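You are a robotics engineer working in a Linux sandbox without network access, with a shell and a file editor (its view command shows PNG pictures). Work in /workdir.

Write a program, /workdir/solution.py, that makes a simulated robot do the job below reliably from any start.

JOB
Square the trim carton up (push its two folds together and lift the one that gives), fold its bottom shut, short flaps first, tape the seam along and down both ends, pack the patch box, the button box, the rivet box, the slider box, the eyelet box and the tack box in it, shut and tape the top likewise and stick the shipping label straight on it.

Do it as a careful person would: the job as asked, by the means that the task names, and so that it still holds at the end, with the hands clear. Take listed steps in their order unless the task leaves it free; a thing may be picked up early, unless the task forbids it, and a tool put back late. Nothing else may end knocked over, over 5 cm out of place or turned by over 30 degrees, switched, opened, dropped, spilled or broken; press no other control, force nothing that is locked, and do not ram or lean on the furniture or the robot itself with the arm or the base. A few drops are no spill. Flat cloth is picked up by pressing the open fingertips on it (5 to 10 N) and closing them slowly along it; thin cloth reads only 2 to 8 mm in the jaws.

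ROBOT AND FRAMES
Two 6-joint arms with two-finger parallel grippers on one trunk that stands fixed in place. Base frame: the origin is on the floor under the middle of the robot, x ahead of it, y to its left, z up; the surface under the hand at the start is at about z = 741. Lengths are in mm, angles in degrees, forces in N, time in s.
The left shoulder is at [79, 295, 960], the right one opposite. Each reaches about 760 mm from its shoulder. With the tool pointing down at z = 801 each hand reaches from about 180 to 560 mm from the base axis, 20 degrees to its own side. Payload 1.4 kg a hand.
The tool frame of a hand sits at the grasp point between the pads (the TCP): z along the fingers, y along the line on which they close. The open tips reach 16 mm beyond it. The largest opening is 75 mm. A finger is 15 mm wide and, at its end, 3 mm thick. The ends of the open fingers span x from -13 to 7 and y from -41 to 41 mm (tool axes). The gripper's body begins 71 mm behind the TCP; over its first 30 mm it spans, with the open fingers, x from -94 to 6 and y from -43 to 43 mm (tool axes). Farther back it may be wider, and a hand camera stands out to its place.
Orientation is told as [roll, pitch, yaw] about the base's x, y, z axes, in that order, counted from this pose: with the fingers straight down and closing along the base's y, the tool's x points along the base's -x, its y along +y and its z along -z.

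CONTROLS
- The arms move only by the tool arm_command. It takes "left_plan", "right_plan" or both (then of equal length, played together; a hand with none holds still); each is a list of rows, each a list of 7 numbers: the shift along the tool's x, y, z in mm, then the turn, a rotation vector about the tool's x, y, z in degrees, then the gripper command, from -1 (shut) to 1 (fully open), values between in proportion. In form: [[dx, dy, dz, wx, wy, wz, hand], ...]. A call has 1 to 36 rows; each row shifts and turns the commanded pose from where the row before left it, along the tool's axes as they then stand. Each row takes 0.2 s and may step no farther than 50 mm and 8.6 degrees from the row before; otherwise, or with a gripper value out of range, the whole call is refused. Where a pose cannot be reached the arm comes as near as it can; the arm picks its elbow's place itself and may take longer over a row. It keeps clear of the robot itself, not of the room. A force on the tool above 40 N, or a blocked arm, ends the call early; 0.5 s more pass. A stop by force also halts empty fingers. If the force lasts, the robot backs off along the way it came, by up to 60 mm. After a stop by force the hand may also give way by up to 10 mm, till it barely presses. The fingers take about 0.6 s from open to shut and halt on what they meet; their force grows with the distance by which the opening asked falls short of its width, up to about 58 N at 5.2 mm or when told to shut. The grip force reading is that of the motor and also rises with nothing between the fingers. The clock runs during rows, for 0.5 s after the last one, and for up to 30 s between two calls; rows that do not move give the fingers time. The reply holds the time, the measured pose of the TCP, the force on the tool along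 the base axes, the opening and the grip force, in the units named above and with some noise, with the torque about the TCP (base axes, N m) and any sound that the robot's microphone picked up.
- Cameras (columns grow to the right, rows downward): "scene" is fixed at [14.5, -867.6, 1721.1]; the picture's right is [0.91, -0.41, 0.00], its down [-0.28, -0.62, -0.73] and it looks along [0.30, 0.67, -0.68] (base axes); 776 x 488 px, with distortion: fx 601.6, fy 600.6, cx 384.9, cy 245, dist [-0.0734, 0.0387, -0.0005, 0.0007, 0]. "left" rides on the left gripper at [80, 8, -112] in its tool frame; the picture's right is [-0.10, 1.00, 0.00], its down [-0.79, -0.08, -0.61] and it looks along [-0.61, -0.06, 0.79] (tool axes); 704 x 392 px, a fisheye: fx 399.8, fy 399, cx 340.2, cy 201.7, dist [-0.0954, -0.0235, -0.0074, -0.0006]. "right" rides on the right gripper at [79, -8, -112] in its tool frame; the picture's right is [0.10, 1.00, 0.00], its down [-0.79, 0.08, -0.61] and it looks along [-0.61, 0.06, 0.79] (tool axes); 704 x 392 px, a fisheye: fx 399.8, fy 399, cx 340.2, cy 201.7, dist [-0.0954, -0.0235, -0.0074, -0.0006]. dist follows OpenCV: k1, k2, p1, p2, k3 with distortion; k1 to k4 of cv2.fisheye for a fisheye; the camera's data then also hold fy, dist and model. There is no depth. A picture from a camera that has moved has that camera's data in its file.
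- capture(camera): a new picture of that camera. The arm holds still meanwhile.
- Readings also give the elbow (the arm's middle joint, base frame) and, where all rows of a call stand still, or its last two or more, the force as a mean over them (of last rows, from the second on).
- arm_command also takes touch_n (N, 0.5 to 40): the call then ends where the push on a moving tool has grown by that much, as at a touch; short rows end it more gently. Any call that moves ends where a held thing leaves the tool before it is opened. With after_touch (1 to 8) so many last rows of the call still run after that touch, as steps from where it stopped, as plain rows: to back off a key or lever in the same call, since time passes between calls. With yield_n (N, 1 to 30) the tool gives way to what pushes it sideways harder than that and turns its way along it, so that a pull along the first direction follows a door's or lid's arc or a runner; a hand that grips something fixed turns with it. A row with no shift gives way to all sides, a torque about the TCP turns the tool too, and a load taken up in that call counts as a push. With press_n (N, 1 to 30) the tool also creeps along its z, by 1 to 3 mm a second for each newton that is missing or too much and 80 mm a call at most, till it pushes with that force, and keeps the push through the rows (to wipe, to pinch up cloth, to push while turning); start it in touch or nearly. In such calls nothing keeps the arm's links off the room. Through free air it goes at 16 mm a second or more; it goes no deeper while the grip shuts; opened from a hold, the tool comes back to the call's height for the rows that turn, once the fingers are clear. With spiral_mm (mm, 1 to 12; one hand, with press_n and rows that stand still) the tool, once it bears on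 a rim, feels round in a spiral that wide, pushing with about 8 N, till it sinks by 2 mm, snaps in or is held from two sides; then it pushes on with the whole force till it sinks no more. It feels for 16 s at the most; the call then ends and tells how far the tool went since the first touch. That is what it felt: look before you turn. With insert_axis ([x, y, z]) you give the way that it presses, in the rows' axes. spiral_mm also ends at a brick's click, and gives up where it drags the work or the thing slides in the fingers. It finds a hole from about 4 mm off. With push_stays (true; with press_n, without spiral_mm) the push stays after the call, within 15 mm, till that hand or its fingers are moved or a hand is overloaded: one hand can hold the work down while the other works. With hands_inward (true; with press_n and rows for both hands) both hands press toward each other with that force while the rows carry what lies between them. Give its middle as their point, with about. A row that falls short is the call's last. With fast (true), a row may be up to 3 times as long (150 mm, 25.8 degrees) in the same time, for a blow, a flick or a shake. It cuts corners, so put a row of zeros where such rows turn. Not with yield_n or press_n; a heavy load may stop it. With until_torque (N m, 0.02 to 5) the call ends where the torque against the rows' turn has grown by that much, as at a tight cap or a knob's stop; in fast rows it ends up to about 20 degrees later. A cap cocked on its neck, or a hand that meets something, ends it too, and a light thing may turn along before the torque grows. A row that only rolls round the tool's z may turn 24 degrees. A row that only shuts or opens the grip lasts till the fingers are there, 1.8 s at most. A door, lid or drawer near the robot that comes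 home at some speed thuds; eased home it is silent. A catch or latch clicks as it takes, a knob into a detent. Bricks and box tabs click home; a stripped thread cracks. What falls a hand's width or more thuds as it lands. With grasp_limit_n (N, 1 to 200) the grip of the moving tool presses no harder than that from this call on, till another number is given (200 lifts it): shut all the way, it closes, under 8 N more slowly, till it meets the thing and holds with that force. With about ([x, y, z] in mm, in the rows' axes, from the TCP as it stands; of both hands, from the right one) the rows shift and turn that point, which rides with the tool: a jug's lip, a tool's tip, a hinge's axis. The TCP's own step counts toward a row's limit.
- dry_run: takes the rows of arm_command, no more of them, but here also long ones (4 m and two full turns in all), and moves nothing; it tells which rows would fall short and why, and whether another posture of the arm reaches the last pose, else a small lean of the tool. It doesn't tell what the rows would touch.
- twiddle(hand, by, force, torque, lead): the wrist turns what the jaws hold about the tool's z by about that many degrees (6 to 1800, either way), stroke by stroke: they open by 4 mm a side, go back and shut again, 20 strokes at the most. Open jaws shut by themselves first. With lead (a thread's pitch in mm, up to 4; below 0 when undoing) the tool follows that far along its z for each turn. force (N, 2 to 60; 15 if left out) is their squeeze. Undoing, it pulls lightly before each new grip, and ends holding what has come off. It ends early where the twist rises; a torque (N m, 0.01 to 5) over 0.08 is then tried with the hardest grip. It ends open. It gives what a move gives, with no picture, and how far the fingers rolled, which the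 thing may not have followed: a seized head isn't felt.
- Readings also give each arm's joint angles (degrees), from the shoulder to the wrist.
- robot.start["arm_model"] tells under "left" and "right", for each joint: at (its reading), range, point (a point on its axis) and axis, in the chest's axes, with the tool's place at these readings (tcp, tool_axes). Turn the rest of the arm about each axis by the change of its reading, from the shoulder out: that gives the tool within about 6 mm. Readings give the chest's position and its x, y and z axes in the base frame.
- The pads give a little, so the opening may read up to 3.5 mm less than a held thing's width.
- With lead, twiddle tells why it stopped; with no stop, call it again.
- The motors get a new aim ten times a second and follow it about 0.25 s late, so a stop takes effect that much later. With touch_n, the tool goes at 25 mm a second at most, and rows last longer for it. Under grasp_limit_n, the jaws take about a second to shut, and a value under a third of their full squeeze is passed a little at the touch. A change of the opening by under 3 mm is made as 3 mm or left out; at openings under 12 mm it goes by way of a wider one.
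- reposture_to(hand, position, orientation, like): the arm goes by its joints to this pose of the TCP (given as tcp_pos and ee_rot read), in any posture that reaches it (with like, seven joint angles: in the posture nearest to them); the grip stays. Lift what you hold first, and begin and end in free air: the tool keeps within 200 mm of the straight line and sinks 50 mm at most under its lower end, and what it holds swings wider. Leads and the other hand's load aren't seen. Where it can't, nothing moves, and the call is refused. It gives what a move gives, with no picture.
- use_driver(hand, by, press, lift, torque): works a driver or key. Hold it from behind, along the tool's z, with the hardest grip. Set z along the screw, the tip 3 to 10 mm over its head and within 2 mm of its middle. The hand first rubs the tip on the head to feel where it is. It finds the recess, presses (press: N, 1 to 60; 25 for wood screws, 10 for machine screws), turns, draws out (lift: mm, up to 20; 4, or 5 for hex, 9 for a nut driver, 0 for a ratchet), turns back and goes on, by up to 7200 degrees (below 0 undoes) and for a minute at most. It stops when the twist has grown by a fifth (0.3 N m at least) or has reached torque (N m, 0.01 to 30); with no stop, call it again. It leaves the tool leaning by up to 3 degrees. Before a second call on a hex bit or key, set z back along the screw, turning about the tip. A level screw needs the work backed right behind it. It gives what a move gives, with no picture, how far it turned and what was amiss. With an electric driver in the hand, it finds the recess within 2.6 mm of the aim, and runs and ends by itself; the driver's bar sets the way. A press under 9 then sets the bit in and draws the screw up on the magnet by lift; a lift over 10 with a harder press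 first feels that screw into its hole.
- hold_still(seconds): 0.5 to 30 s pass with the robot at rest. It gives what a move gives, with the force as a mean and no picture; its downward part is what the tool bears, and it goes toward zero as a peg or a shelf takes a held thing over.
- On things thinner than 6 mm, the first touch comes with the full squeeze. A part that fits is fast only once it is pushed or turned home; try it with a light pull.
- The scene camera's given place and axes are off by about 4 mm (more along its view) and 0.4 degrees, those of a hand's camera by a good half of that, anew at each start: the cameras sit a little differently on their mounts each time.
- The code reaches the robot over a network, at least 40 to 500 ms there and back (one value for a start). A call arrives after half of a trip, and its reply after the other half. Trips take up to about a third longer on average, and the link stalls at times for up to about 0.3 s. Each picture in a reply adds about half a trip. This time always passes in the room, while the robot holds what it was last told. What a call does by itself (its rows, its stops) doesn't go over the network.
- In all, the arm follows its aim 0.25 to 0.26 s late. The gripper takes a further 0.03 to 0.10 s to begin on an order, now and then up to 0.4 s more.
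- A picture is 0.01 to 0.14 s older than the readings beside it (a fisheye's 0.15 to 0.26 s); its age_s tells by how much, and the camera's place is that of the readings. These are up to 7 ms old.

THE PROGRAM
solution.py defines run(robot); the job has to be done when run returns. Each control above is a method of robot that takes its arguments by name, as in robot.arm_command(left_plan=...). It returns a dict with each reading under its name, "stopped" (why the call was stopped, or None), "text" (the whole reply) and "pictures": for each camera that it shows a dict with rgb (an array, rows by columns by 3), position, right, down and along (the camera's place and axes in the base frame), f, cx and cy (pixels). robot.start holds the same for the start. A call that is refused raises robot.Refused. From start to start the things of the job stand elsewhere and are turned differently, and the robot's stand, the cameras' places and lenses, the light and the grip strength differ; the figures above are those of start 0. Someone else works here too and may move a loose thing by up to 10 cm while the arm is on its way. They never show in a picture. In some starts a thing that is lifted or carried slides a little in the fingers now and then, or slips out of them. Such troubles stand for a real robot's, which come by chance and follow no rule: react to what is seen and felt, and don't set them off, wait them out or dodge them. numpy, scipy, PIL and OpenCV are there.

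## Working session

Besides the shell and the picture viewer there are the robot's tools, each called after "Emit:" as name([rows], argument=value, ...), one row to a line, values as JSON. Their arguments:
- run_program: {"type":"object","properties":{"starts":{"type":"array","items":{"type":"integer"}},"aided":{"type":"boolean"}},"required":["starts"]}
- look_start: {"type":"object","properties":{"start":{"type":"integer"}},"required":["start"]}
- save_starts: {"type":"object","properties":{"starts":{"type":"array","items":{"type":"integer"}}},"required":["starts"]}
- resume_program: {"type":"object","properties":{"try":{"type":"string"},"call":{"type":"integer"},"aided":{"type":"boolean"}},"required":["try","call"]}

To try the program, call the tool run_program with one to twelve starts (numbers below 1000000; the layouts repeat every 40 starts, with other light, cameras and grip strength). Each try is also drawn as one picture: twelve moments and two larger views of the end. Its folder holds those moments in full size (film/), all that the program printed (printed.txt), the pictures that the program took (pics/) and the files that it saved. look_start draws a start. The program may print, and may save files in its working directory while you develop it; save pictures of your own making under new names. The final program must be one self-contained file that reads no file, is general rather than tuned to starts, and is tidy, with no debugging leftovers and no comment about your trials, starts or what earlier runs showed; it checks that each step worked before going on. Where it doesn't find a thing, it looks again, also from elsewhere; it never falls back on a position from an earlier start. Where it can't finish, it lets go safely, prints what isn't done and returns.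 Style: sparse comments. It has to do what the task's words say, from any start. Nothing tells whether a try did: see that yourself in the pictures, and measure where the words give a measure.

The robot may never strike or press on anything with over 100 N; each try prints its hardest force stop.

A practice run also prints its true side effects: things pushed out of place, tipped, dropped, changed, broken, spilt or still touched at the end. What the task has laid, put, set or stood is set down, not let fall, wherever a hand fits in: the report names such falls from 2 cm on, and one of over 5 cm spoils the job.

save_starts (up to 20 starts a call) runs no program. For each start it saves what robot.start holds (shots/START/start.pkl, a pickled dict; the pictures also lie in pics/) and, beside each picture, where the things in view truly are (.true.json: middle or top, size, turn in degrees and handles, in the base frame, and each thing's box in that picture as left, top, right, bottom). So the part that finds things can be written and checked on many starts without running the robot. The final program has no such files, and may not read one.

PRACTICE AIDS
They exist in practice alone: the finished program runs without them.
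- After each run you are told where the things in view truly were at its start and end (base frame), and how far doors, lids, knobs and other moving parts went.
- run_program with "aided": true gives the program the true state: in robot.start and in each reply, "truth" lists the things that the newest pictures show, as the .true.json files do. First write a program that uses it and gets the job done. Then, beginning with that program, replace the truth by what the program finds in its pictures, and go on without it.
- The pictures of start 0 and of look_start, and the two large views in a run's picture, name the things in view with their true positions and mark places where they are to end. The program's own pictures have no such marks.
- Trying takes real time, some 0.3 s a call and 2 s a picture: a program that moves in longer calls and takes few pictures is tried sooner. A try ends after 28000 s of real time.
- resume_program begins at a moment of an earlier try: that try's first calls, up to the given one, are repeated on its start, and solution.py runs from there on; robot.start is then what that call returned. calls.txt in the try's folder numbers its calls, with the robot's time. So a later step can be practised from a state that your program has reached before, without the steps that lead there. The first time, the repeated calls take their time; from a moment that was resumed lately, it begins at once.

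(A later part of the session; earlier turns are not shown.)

```bash
cd /workdir && cat > tmp/f2.py <<'E'
from st import *
run=sys.argv[1]
for st in map(int,sys.argv[2].split(',')):
    S=states('%s_start%d'%(run,st)); L=open('/workdir/runs/%s_start%d/log.txt'%(run,st)).read()
    rows=[(int(m[1]),m[2],m[3]) for m in re.finditer(r'#(\d+) roll \((.*?)\) at (\S+)',L)]
    groups=[]
    for r in rows:
        if r[1].startswith('-155'): groups.append([])
        groups[-1].append(r)
    for G in groups[:2]:
        out=''; best=(999,); bf=(999,)
        for n,row,at in G:
            a,J=arms_at(S[n],st); C=J['carton']; a.load['right']=np.zeros((0,4))
            B={s:a.spheres(s,a.aim(s)) for s in SIDES}
            d=cdist(B['left'][0][-15:],B['right'][0])-B['left'][1][-15:,None]-B['right'][1]
            best=min(best,(d.min(),n,row[:14]))
            P,r=B['right']
            for j,(c,Rb,half) in enumerate(a.room['fixed']):
                bf=min(bf,((np.linalg.norm(np.maximum(np.abs((P[:-6]-c)@Rb)-half,0),axis=1)-r[:-6]).min(),j,n,row[:14]))
            if 'SHORT #%d '%n in L: out+=' SHORT'; break
        across=[int(r[2].split(',')[1]) for r in G]
        print(st,I(C.centre),'%.0f'%C.yaw,'arm %.0f #%d %s'%best,'| fixed %.0f %d #%d %s'%bf,out,'| across',min(across),max(across), 'sd %.1f'%np.std(across))
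E
cd tmp && python3 f2.py 081 0,1,2,3,4,5,6,8,9,10,13,14
```

```text
0 406,-34,877 50 arm 29 #269 136, -4, 51 | fixed 18 2 #270 136, -22, 52  | across -14 9 sd 4.2
0 403,-35,793 49 arm 29 #564 136, -4, 51 | fixed 17 2 #565 136, -22, 52  | across -11 6 sd 3.7
1 400,-16,877 50 arm 15 #237 124, 10, 47, 0 | fixed 40 2 #237 124, 10, 47, 0  SHORT | across -18 36 sd 11.5
2 401,-40,877 50 arm 33 #267 136, -4, 51 | fixed 11 2 #268 136, -22, 52  | across -10 6 sd 4.1
3 402,-69,877 50 arm 52 #268 136, -4, 51 | fixed 7 2 #269 136, -22, 52  | across -14 11 sd 4.3
3 403,-64,793 49 arm 53 #596 136, -4, 51 | fixed 12 2 #605 170, -40, 42  | across -9 7 sd 3.7
4 401,-68,877 50 arm 49 #284 136, -4, 51 | fixed 5 2 #285 136, -22, 52  | across -12 7 sd 4.5
4 403,-59,793 49 arm 46 #608 136, -4, 51 | fixed 13 2 #609 136, -22, 52  | across -8 5 sd 3.5
5 409,-30,877 50 arm 17 #239 136, -4, 51 | fixed 22 2 #240 136, -22, 52  | across -13 10 sd 5.7
5 406,-19,793 50 arm 23 #572 136, -4, 51 | fixed 18 2 #573 136, -22, 52  | across -10 8 sd 4.0
6 309,-37,877 72 arm 58 #288 -48, 12, 7, 1, | fixed -42 2 #295 124, 10, 47, 0  SHORT | across -25 117 sd 29.0
8 401,-63,877 50 arm 46 #312 124, 10, 47, 0 | fixed 8 2 #314 136, -22, 52  | across -11 9 sd 4.3
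8 402,-66,793 49 arm 53 #603 136, -4, 51 | fixed 14 2 #604 136, -22, 52  | across -9 7 sd 3.9
9 409,-27,877 51 arm 31 #301 136, -4, 51 | fixed 16 2 #302 136, -22, 52  | across -10 11 sd 5.3
9 415,-37,877 55 arm 53 #366 136, -4, 51 | fixed 13 2 #367 136, -22, 52  | across -12 9 sd 5.2
10 398,-63,877 50 arm 46 #280 136, -4, 51 | fixed 4 2 #281 136, -22, 52  | across -9 7 sd 4.3
10 401,-62,793 49 arm 42 #571 136, -4, 51 | fixed 12 2 #572 136, -22, 52  | across -8 13 sd 4.5
13 400,-22,877 49 arm 6 #241 136, -4, 51 | fixed 13 2 #242 136, -22, 52  | across -11 11 sd 5.4
13 399,-21,793 48 arm 6 #566 136, -4, 51 | fixed 15 2 #567 136, -22, 52  | across -9 12 sd 5.1
14 402,-67,877 50 arm 49 #284 136, -4, 51 | fixed 6 2 #285 136, -22, 52  | across -9 8 sd 4.4
14 401,-65,793 49 arm 45 #586 136, -4, 51 | fixed 13 2 #587 136, -22, 52  | across -8 10 sd 4.4
```

```bash
cd /workdir && for s in 0 3 4 5 8 10; do grep " roll " runs/081_start$s/log.txt | sed 's/.* at [-0-9]*,\([-0-9]*\),.*/\1/' | tr '\n' ' ' | cut -c1-190; echo; done; python3 - <<'E'
import cv2,glob,numpy as np
ims=[]
for s in (0,3,4,5,8,10):
    fs=sorted(glob.glob('runs/081_start%d/pics/*.png'%s),key=lambda f:int(f.split('/')[-1].split('_')[0]))
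    for f in fs[-3:]:
        i=cv2.imread(f)[:300,120:580]; cv2.putText(i,'%d %s'%(s,f.split('/')[-1]),(4,14),0,0.5,(0,255,255),1); ims.append(cv2.resize(i,None,fx=.7,fy=.7,interpolation=cv2.INTER_AREA))
cv2.imwrite('tmp/m.png',np.vstack([np.hstack(ims[k:k+6]) for k in range(0,18,6)]))
E
```

```text
1 4 5 1 -1 -1 -5 -2 4 6 1 0 -1 -1 2 -4 0 -4 -4 -3 1 9 5 2 2 -2 -3 -14 0 -3 4 2 2 1 2 -3 -6 1 4 4 2 2 -1 -4 1 -2 1 -3 -6 -5 -1 3 6 2 3 -11 -1 0 

1 3 4 3 1 -1 -5 -2 6 5 1 0 -2 -1 0 -2 -1 -3 -7 -2 1 1 11 5 2 -3 -3 -2 -14 1 -1 2 3 3 0 -1 -2 -7 0 7 6 1 0 0 -2 2 -3 2 -4 -4 -7 -1 1 5 3 2 -9 -2 2 

1 3 3 2 0 -1 -3 -2 4 5 0 0 0 -2 3 -2 1 -6 -7 -3 0 7 6 1 6 4 3 -12 -11 -3 5 2 1 0 -1 -1 -5 2 5 4 1 1 -2 -2 2 -4 2 -2 -4 -8 0 2 5 4 2 -8 -2 1 

4 4 4 0 1 -6 -7 3 8 7 2 2 -2 -2 0 -3 10 -4 -13 -6 0 2 9 6 2 -12 -6 -4 3 1 2 2 -1 -2 -6 4 8 4 2 -1 -2 -2 3 -3 0 -3 -5 -6 1 3 7 4 2 -10 -4 0 

3 3 4 2 0 0 -7 -1 8 6 1 2 -1 -1 0 -4 -3 -5 -5 -2 2 5 9 5 3 -3 -2 -11 -3 -2 3 2 3 0 0 -4 -6 4 7 5 3 2 -1 -1 1 -3 -1 -6 -2 -6 1 4 4 2 2 -9 -5 2 

2 5 6 1 0 -1 -7 1 7 5 1 0 -1 -1 1 -3 0 -9 -5 -3 0 7 6 5 0 -2 -1 -9 -5 -2 3 3 3 -1 -1 -2 -7 1 13 6 2 1 -1 -1 2 -2 0 -7 -8 -6 -1 2 5 3 2 -7 -6 0 
```

View /workdir/tmp/m.png

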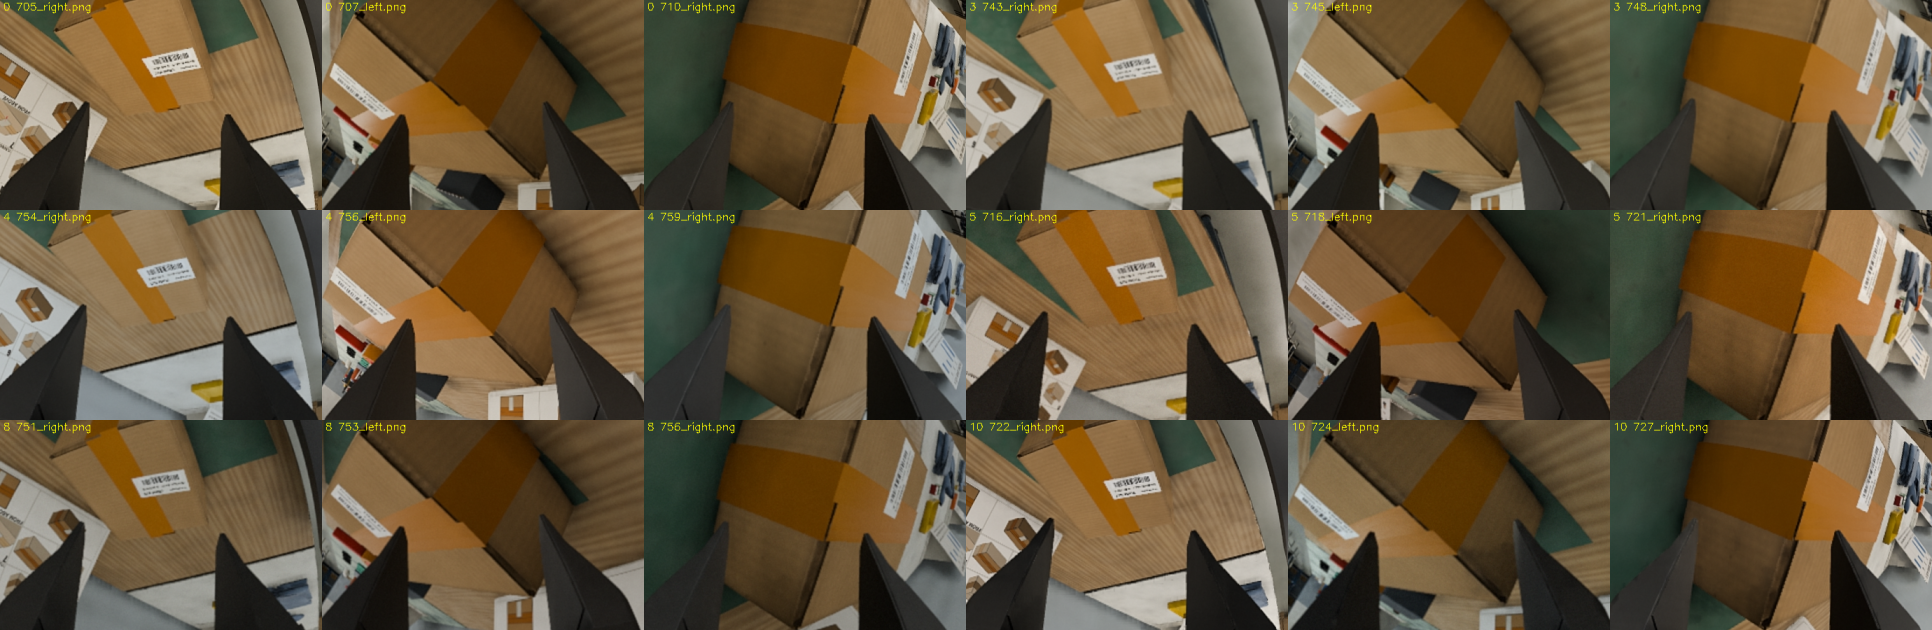

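```bash
cd /workdir && python3 - <<'E'
import sys; sys.path.insert(0,'tmp')
from ed import *
sub('src/f_job.py','''SHORT_FOLD = ((0, 70, 30, 75, 60, 75), (15, 70, 22, 75, 220, 60), (28, 69, 11, 75, 300, 47), (40, 67, 2, 75, 330, 37), (58, 64, 16, 75, 360, 22),
              (75, 62, 26, 75, 380, 10), (90, 61, 30,''','''SHORT_FOLD = ((0, 62, 30, 75, 60, 75), (15, 62, 22, 75, 220, 60), (28, 61, 11, 75, 300, 47), (40, 60, 2, 75, 330, 37), (58, 58, 16, 75, 360, 22),
              (75, 58, 26, 75, 380, 10), (90, 60, 30,''')
between('src/f_job.py','LONG_FOLD = ','\n# Across','''LONG_FOLD = ((0, 64, 32, 75, 80, 75), (10, 64, 28, 75, 240, 65), (20, 64, 20, 75, 360, 55), (30, 63, 20, 75, 430, 45), (45, 60, 26, 75, 470, 33),
             (60, 58, 30, 75, 480, 20), (75, 58, 31, 75, 480, 10), (90, 60, 30, 75, 520, 0))
''')
sub('src/i_label.py','carton.across * 42','carton.across * 40')
from lib import *
ims=[]
for st,ks in ((3,range(0,14,2)),(8,range(1,14,2))):
    fs=sorted(glob.glob('runs/081_start%d/see_*carton.pkl'%st))
    for k in ks:
        if k<len(fs):
            _,v,a=load(fs[k]); ims+=[cv2.resize(c.rgb[:330,40:670],None,fx=.62,fy=.62,interpolation=cv2.INTER_AREA) for c in v]
save('tmp/m.png',ims,4,0.8)
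print(len(glob.glob('runs/*/see_*carton.pkl')),len(glob.glob('runs/*/see_*survey.pkl')),len(glob.glob('runs/*/see_*box.pkl')),len(glob.glob('runs/*/see_*gun.pkl')),len(glob.glob('runs/*/see_*label.pkl')))
print(sorted({f.split('/')[1].split('start')[1] for f in glob.glob('runs/*/see_*survey.pkl')},key=int))
E
```

```text
428 43 546 148 21
['0', '1', '2', '3', '4', '5', '6', '7', '8', '9', '10', '12', '13', '14', '18']
```

View /workdir/tmp/m.png

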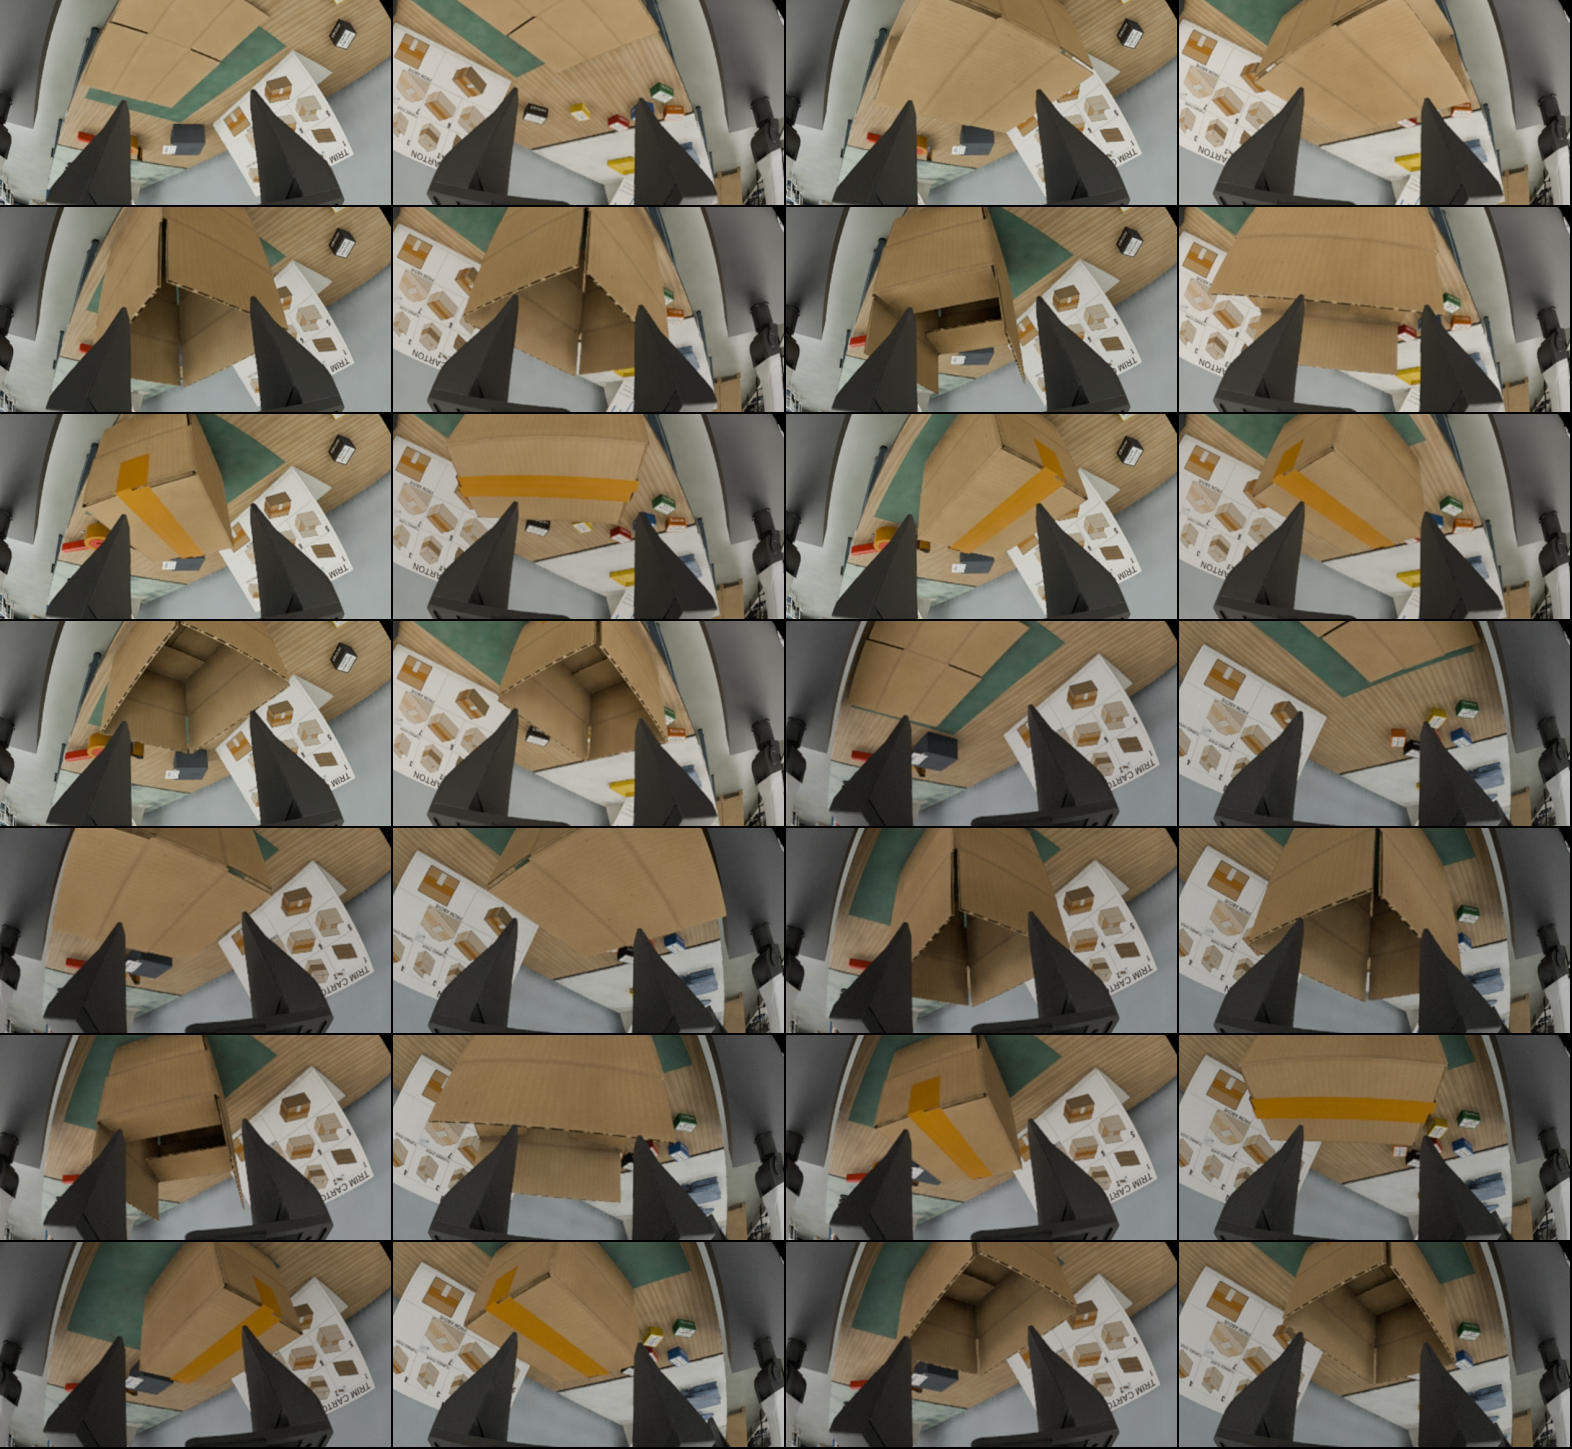

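```bash
cd /workdir && cat >> tmp/lib.py <<'E'
def surveys():
    d={}
    for f in sorted(glob.glob('/workdir/runs/*/see_*survey.pkl')): d[int(f.split('/')[-2].split('start')[1])]=f
    return dict(sorted(d.items()))
def seen(views): return {n:t for v in views for n,t in v.truth.items()}
E
cat > tmp/p1.py <<'E'
from lib import *
def ortho(views,z,step=2.5):
    X,Y=np.meshgrid(np.arange(950,100,-step),np.arange(800,-1000,-step),indexing='ij'); P=np.dstack([X,Y,X*0+z]); L=[]
    for v in views:
        im=v.sample(P).astype(np.float32); ok=v.sample(P,finger_mask(v))>0
        ok&=((P-v.p)@v.R[:,2])>0
        im[~ok]=np.nan; L.append(im)
    L=np.array(L); n=(~np.isnan(L[...,0])).sum(0)
    L=np.sort(L,0); return np.take_along_axis(L,np.maximum(n-1,0)[None,...,None]//2,0)[0],n
ims=[]
for s,f in list(surveys().items())[:12:2]:
    _,vs,_=load(f); o,n=ortho(vs,741); ims.append(np.nan_to_num(o))
    if len(ims)==5: ims.append(n*16.); break
save('m.png',ims,2,0.8)
_,vs,_=load(surveys()[3]); save('m2.png',[cv2.resize(v.rgb,None,fx=.45,fy=.45,interpolation=cv2.INTER_AREA) for v in vs],5,0.8)
T=seen(vs)
for n,t in T.items():
    if 'flap' not in n and 'wall' not in n: print(t)
E
cd tmp && python3 p1.py
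```

```text
{'name': 'trim carton', 'centre': [462.0, -82.0, 743.0], 'size': [240.0, 101.0, 4.0], 'yaw': -87.0, 'tilt': 0, 'foot_top_z': [741.0, 744.0]}
{'name': 'patch box', 'centre': [710.0, 221.0, 758.0], 'size': [68.0, 50.0, 36.0], 'yaw': -60.0, 'tilt': 0, 'foot_top_z': [740.0, 776.0]}
{'name': 'trim carton inside', 'top': [417.0, -84.0, 829.0], 'size': [228.0, 158.0], 'yaw': -87.0}
{'name': 'button box', 'centre': [416.0, 364.0, 757.0], 'size': [65.0, 45.0, 34.0], 'yaw': 39.0, 'tilt': 0, 'foot_top_z': [740.0, 774.0]}
{'name': 'rivet box', 'centre': [369.0, 121.0, 755.0], 'size': [60.0, 42.0, 30.0], 'yaw': -10.0, 'tilt': 0, 'foot_top_z': [740.0, 770.0]}
{'name': 'slider box', 'centre': [369.0, 206.0, 755.0], 'size': [60.0, 42.0, 30.0], 'yaw': -163.0, 'tilt': 0, 'foot_top_z': [740.0, 770.0]}
{'name': 'eyelet box', 'centre': [551.0, 203.0, 754.0], 'size': [55.0, 40.0, 28.0], 'yaw': 8.0, 'tilt': 0, 'foot_top_z': [740.0, 768.0]}
{'name': 'tack box', 'centre': [584.0, 285.0, 754.0], 'size': [55.0, 40.0, 28.0], 'yaw': -96.0, 'tilt': 0, 'foot_top_z': [740.0, 768.0]}
{'name': 'shipping label', 'centre': [643.0, -463.0, 815.0], 'size': [76.0, 44.0, 0.0], 'yaw': -63.0, 'tilt': 0, 'foot_top_z': [815.0, 816.0]}
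{'name': 'label feeder', 'centre': [697.0, -436.0, 777.0], 'size': [120.0, 118.0, 75.0], 'yaw': -63.0, 'tilt': 0, 'foot_top_z': [740.0, 815.0]}
{'name': 'red tape gun', 'centre': [487.0, -608.0, 769.0], 'size': [307.0, 125.0, 58.0], 'yaw': -6.0, 'tilt': 0, 'foot_top_z': [740.0, 798.0], 'handles': [[392.0, -615.0, 769.0]]}
```

View /workdir/tmp/m.png

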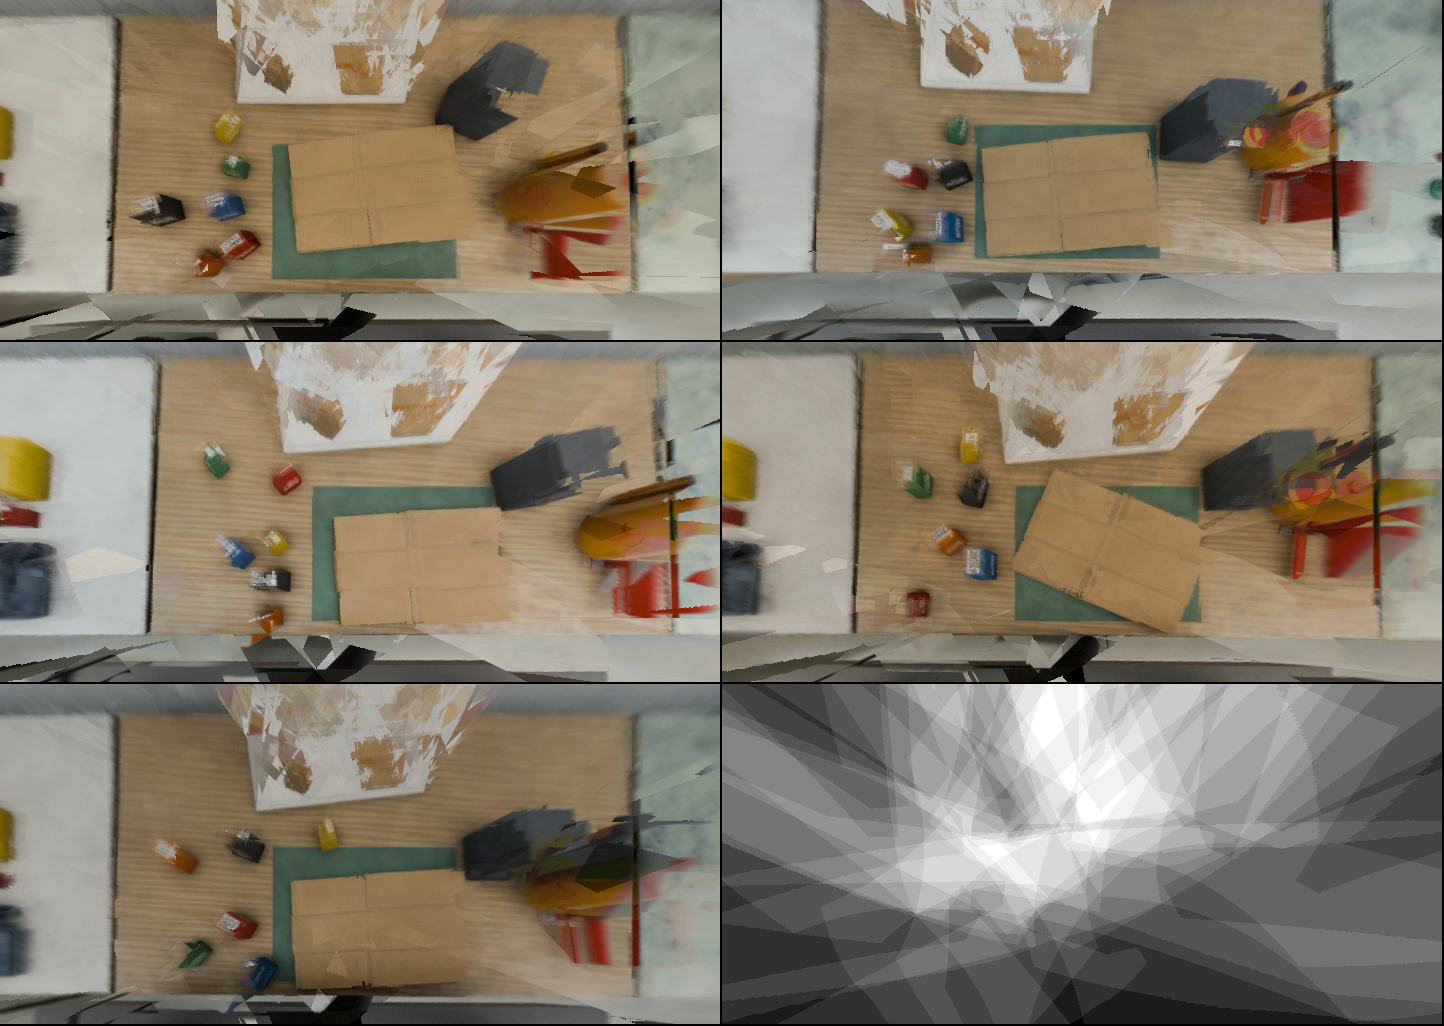

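View /workdir/tmp/m2.png

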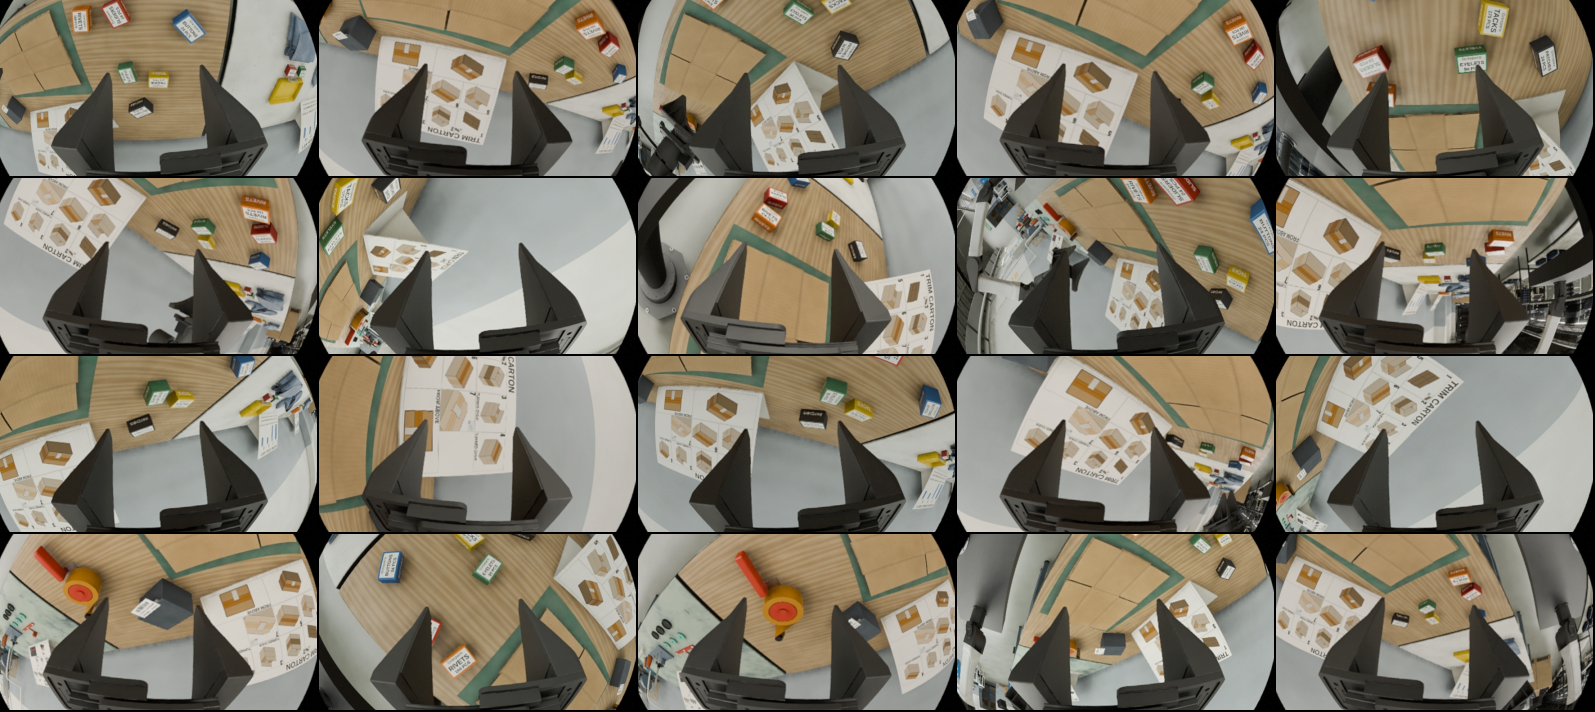

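```bash
cd /workdir; wc -l src/*.py devlib.py mk.py; cat src/a_math.py src/b_shapes.py
```

```text
  206 src/a_math.py
  320 src/b_arms.py
   93 src/b_shapes.py
   69 src/c_calib.py
  177 src/e_grips.py
  311 src/f_job.py
  121 src/g_tape.py
  151 src/h_boxes.py
   53 src/i_label.py
   10 src/z_run.py
  200 devlib.py
   94 mk.py
 1805 total
import itertools
import math
import re
from contextlib import contextmanager

import cv2
import numpy as np
from scipy.optimize import least_squares
from scipy.spatial.distance import cdist
from scipy.spatial.transform import Rotation as Rot

R_DOWN = np.diag([-1.0, 1.0, -1.0])
EX, EY, EZ = np.eye(3)
SIDES = ("left", "right")
OTHER = {"left": "right", "right": "left"}
SIGN = {"left": 1, "right": -1}
TABLE = 741.0
OPEN, SHUT = 1.0, -1.0


class Failed(Exception):
    pass


class Lost(Failed):
    """A thing is not where it was thought to be."""


def cos(deg):
    return math.cos(math.radians(deg))


def sin(deg):
    return math.sin(math.radians(deg))


def norm(v):
    return float(np.linalg.norm(v))


def V(*a):
    return np.array(a, float)


def unit(v):
    v = np.asarray(v, float)
    return v / np.linalg.norm(v)


def turn(axis, deg):
    return Rot.from_rotvec(unit(axis) * math.radians(deg)).as_matrix()


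def rz(deg):
    return turn(EZ, deg)


def rpy(r, p, y):
    return Rot.from_euler("xyz", [r, p, y], degrees=True).as_matrix() @ R_DOWN


def to_rpy(R):
    return Rot.from_matrix(R @ R_DOWN.T).as_euler("xyz", degrees=True)


def rotvec(R):
    return np.degrees(Rot.from_matrix(R).as_rotvec())


def from_rotvec(w):
    return Rot.from_rotvec(np.radians(w)).as_matrix()


def axes(z, x):
    """Tool orientation with fingers along z and the camera side toward x."""
    z = unit(z)
    x = unit(np.asarray(x, float) - z * np.dot(x, z))
    return np.column_stack([x, np.cross(z, x), z])


def wrap(a, period=360.0):
    return (a + period / 2) % period - period / 2


class Kin:
    """Forward and inverse kinematics of one arm, base frame."""
    J = [0, 1, 3, 4, 5, 6]

    def __init__(self, model, chest):
        self.at = np.array(model["at"])[self.J]
        self.lim = np.array(model["range"])[self.J]
        self.pt = np.array(model["point"])[self.J] + chest
        self.ax = np.array([unit(model["axis"][j]) for j in self.J])
        self.tcp = np.array(model["tcp"]) + chest
        self.R0 = Rot.from_matrix(np.array(model["tool_axes"]).T).as_matrix()
        self.K = [np.array([[0, -a[2], a[1]], [a[2], 0, -a[0]], [-a[1], a[0], 0]]) for a in self.ax]
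        self.base = np.zeros(3)
        self.sign = np.sign(self.pt[0, 1])

    def chain(self, q):
        R, t = np.eye(3), self.base
        pts, axs = [], []
        for i in range(6):
            pts.append(R @ self.pt[i] + t)
            axs.append(R @ self.ax[i])
            a = math.radians(q[i] - self.at[i])
            Ri = np.eye(3) + math.sin(a) * self.K[i] + (1 - math.cos(a)) * self.K[i] @ self.K[i]
            t = t + R @ (self.pt[i] - Ri @ self.pt[i])
            R = R @ Ri
        return R @ self.tcp + t, R @ self.R0, np.array(pts), np.array(axs)

    def jac(self, q):
        p, R, pts, axs = self.chain(q)
        return p, R, np.vstack([np.cross(axs, p - pts).T, axs.T])

    def rough(self, p, R):
        """The elbow-up joint angles in closed form, whatever the joints' limits; None if the pose is too far."""
        x, y, z = p + R @ V(-43.7, 0, -166.5) - self.base - V(*self.pt[0, :2], self.pt[1, 2])
        forward, sideways = V(x, y, 0) / math.hypot(x, y), V(-y, x, 0) / math.hypot(x, y)
        pitch = math.atan2(R[:, 2] @ forward, R[2, 2]) % (2 * math.pi)
        x, z = math.hypot(x, y) - 20 - 73.9 * math.sin(pitch), z - 73.9 * math.cos(pitch)
        bend = (x * x + z * z - 264.05 ** 2 - 252.2 ** 2) / (2 * 264.05 * 252.2)
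        if abs(bend) > 0.999:
            return None
        bend = math.acos(bend)
        shoulder = math.atan2(x, z) - math.atan2(252.2 * math.sin(bend), 264.05 + 252.2 * math.cos(bend))
        axis = EZ * math.sin(pitch) - forward * math.cos(pitch)
        q = np.degrees([-self.sign * math.atan2(forward[1], forward[0]), shoulder, bend, pitch - shoulder - bend,
                        math.acos(np.clip(-self.sign * R[:, 2] @ sideways, -1, 1)), self.sign * math.atan2(-R[:, 1] @ axis, -R[:, 0] @ axis)])
        return wrap(q + V(0, 0, 13.74, -13.74, 0, 0))

    def ik(self, p, R, q, n=40):
        q = np.array(q, float)
        W = V(1, 1, 1, 200, 200, 200)
        for _ in range(n):
            pc, Rc, J = self.jac(q)
            e = np.r_[p - pc, Rot.from_matrix(R @ Rc.T).as_rotvec()] * W
            if np.abs(e).max() < 0.05:
                break
            J = J * W[:, None]
            dq = np.degrees(np.linalg.solve(J.T @ J + 50 * np.eye(6), J.T @ e))
            q = np.clip(q + dq * min(1, 25 / np.abs(dq).max()), self.lim[:, 0], self.lim[:, 1])
        return q, float(np.linalg.norm(e))

    def sag(self, q):
        """How far the links and gears give under their own weight, in degrees a joint."""
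        p, R, pts, axs = self.chain(q)
        masses = ((1.3, (pts[1] + pts[2]) / 2), (1.0, (pts[2] + pts[3]) / 2), (0.45, (pts[3] + pts[4]) / 2), (0.35, pts[5]),
                  (0.7, p + R @ V(-35, 0, -90)))
        torque = np.zeros(6)
        for j, (mass, at) in enumerate(masses, 2):
            arm = at - pts[:j]
            torque[:j] += (axs[:j, 1] * arm[:, 0] - axs[:j, 0] * arm[:, 1]) * mass * 0.00981
        return V(0, 0.07, 0, 0.34, 0.55, 0) * torque + V(0, -0.08, 0.13, 0.13, 0.1, 0) * np.tanh(torque / 0.05)

    def margin(self, q):
        return float(np.minimum(q - self.lim[:, 0], self.lim[:, 1] - q).min())


class Cam:
    """One picture with its camera model; R's columns are right, down, along."""

    def __init__(self, pic):
        self.rgb = np.asarray(pic["rgb"])
        self.p = np.array(pic["position"], float)
        self.R = Rot.from_matrix(np.column_stack([pic["right"], pic["down"], pic["along"]])).as_matrix()
        self.f = V(pic["f"], pic.get("fy", pic["f"]))
        self.c = V(pic["cx"], pic["cy"])
        self.k = np.array(pic["dist"], float)
        self.fish = pic["model"] == "fisheye"
        self.h, self.w = self.rgb.shape[:2]

    def local(self, X):
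        k = self.k
        if self.fish:
            r = np.hypot(X[..., 0], X[..., 1]) + 1e-9
            t = np.arctan2(r, X[..., 2])
            t2 = np.minimum(t, 1.25) ** 2
            d = t * (1 + t2 * (k[0] + t2 * (k[1] + t2 * (k[2] + t2 * k[3]))))
            return X[..., :2] * (d / r)[..., None] * self.f + self.c
        z = np.maximum(X[..., 2], 1.0)
        x, y = X[..., 0] / z, X[..., 1] / z
        r2 = np.minimum(x * x + y * y, 1.5)
        s = 1 + r2 * (k[0] + r2 * (k[1] + r2 * k[4]))
        u = x * s + 2 * k[2] * x * y + k[3] * (r2 + 2 * x * x)
        v = y * s + k[2] * (r2 + 2 * y * y) + 2 * k[3] * x * y
        return np.stack([u, v], -1) * self.f + self.c

    def project(self, P):
        return self.local((np.asarray(P, float) - self.p) @ self.R)

    def rays(self, uv):
        uv = np.asarray(uv, float)
        K = np.array([[self.f[0], 0, self.c[0]], [0, self.f[1], self.c[1]], [0, 0, 1]])
        fn = cv2.fisheye.undistortPoints if self.fish else cv2.undistortPoints
        xy = fn(uv.reshape(-1, 1, 2), K, self.k).reshape(uv.shape)
        d = np.concatenate([xy, np.ones(xy.shape[:-1] + (1,))], -1) @ self.R.T
        return d / np.linalg.norm(d, axis=-1, keepdims=True)

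    def hit(self, uv, z):
        d = self.rays(uv)
        return self.p + d * ((z - self.p[2]) / d[..., 2])[..., None]

    def sample(self, P, img=None):
        uv = self.project(P).astype(np.float32)
        return cv2.remap(self.rgb if img is None else img, uv[..., 0], uv[..., 1], cv2.INTER_LINEAR)


# ---------------------------------------------------------------- the things' shapes

LONG, SHORT, FLAP, BOARD = 121.5, 86.5, 84.0, 1.75
HINGE = (50.5, 47.0, 50.5, 47.0)
BOXES = {"patch box": V(68, 50, 36), "button box": V(65, 45, 34), "rivet box": V(60, 42, 30),
         "slider box": V(60, 42, 30), "eyelet box": V(55, 40, 28), "tack box": V(55, 40, 28)}
LABEL, FEEDER_TOP = V(76, 44), 815.0
GUN_HEIGHT, ROLLER = 769.0, V(173, -36, 0)


def upright(yaw):
    """A carton's axes with the worked end on top; at yaw 0 the seam runs along y."""
    return rz(yaw) @ np.column_stack([EY, -EX, EZ])


def lying(yaw):
    """A carton's axes with the worked end toward the robot."""
    return rz(yaw) @ np.column_stack([EY, -EZ, -EX])


def heading(v):
    return math.degrees(math.atan2(v[1], v[0]))


class Carton:
    """R's columns run along the seam, across it and toward the end being worked on.

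    Walls 0 to 3 face -R[:, 1], R[:, 0], R[:, 1] and -R[:, 0]; flaps 0 to 3 are theirs at that end, 4 to 7 at the other.
    """

    def __init__(self, centre, R, shear=90.0, flaps=(0,) * 8):
        self.centre, self.R, self.shear, self.flaps = np.array(centre, float), R, shear, np.array(flaps, float)
        self.seam, self.across, self.end = R.T
        self.yaw = heading(rz(-90) @ self.seam)

    def panels(self):
        """Centre, axes and half sizes of the four walls and eight flaps."""
        slant = self.seam * cos(self.shear) + self.across * sin(self.shear)
        walls, flaps = [], [None] * 8
        for i, (out, run, half) in enumerate(((-SHORT * slant, self.seam, LONG), (LONG * self.seam, slant, SHORT),
                                              (SHORT * slant, -self.seam, LONG), (-LONG * self.seam, -slant, SHORT))):
            inward = np.cross(self.end, run)
            walls.append(block(self.centre + out, (half, HINGE[i], BOARD), np.column_stack([run, self.end, inward])))
            for k, way in ((i, self.end), (i + 4, -self.end)):
                up = way * cos(self.flaps[k]) + inward * sin(self.flaps[k])
                flaps[k] = block(self.centre + out + way * HINGE[i] + up * FLAP / 2, (half - 3, FLAP / 2, BOARD),
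                                 np.column_stack([run, up, np.cross(run, up)]))
        return walls + flaps

    def rested(self, place, R, lift=0.0):
        """The same carton, set on the table elsewhere."""
        moved = Carton(V(*place[:2], 0), R, self.shear, self.flaps)
        moved.centre[2] = TABLE + 1 + lift - min(c[2] - np.abs(T[2]) @ half for c, T, half in moved.panels())
        return moved

    def other_end(self):
        return Carton(self.centre, self.R @ np.diag([1, -1, -1]), 180 - self.shear, self.flaps[[6, 5, 4, 7, 2, 1, 0, 3]])

    def hinge(self, i):
        """The middle of a flap's crease on the standing carton, and the way out of its wall."""
        centre, R, _ = self.panels()[i]
        return centre + EZ * HINGE[i], -R[:, 2]

    def top(self):
        return self.centre + EZ * (HINGE[0] + BOARD)


def box_at(name, x, y, yaw):
    return block((x, y, TABLE + BOXES[name][2] / 2), BOXES[name] / 2, rz(yaw))


def gun_blocks(origin, R):
    """The gun's origin lies 65 mm ahead of the middle of its handle; R's columns run ahead, toward the roll and up."""
    return [block(origin + R @ V(*at), half, R) for at, half in
            (((-62, 0, 0), (63, 12, 16)), ((61, 28, 0), (56, 56, 29)), ((140, -15, 0), (43, 32, 29)))]


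def feeder_block(label, overhang=30):
    """The label's R has its first column along its short side, pointing off the feeder."""
    centre, R = label
    return block(V(*centre[:2], TABLE + 36) - R[:, 0] * (61 - overhang / 2), (55 + overhang / 2, 57, 37), R)


def footprint(blocks):
    """The corners of level blocks, halfway up."""
    return np.array([centre + R @ (half * V(i, j, 0)) for centre, R, half in blocks for i in (1, -1) for j in (1, -1)])


def distance(points, blocks):
    return min((np.linalg.norm(np.maximum(np.abs((np.asarray(points) - centre) @ R) - half, 0), axis=1).min()
                for centre, R, half in blocks), default=999)
```

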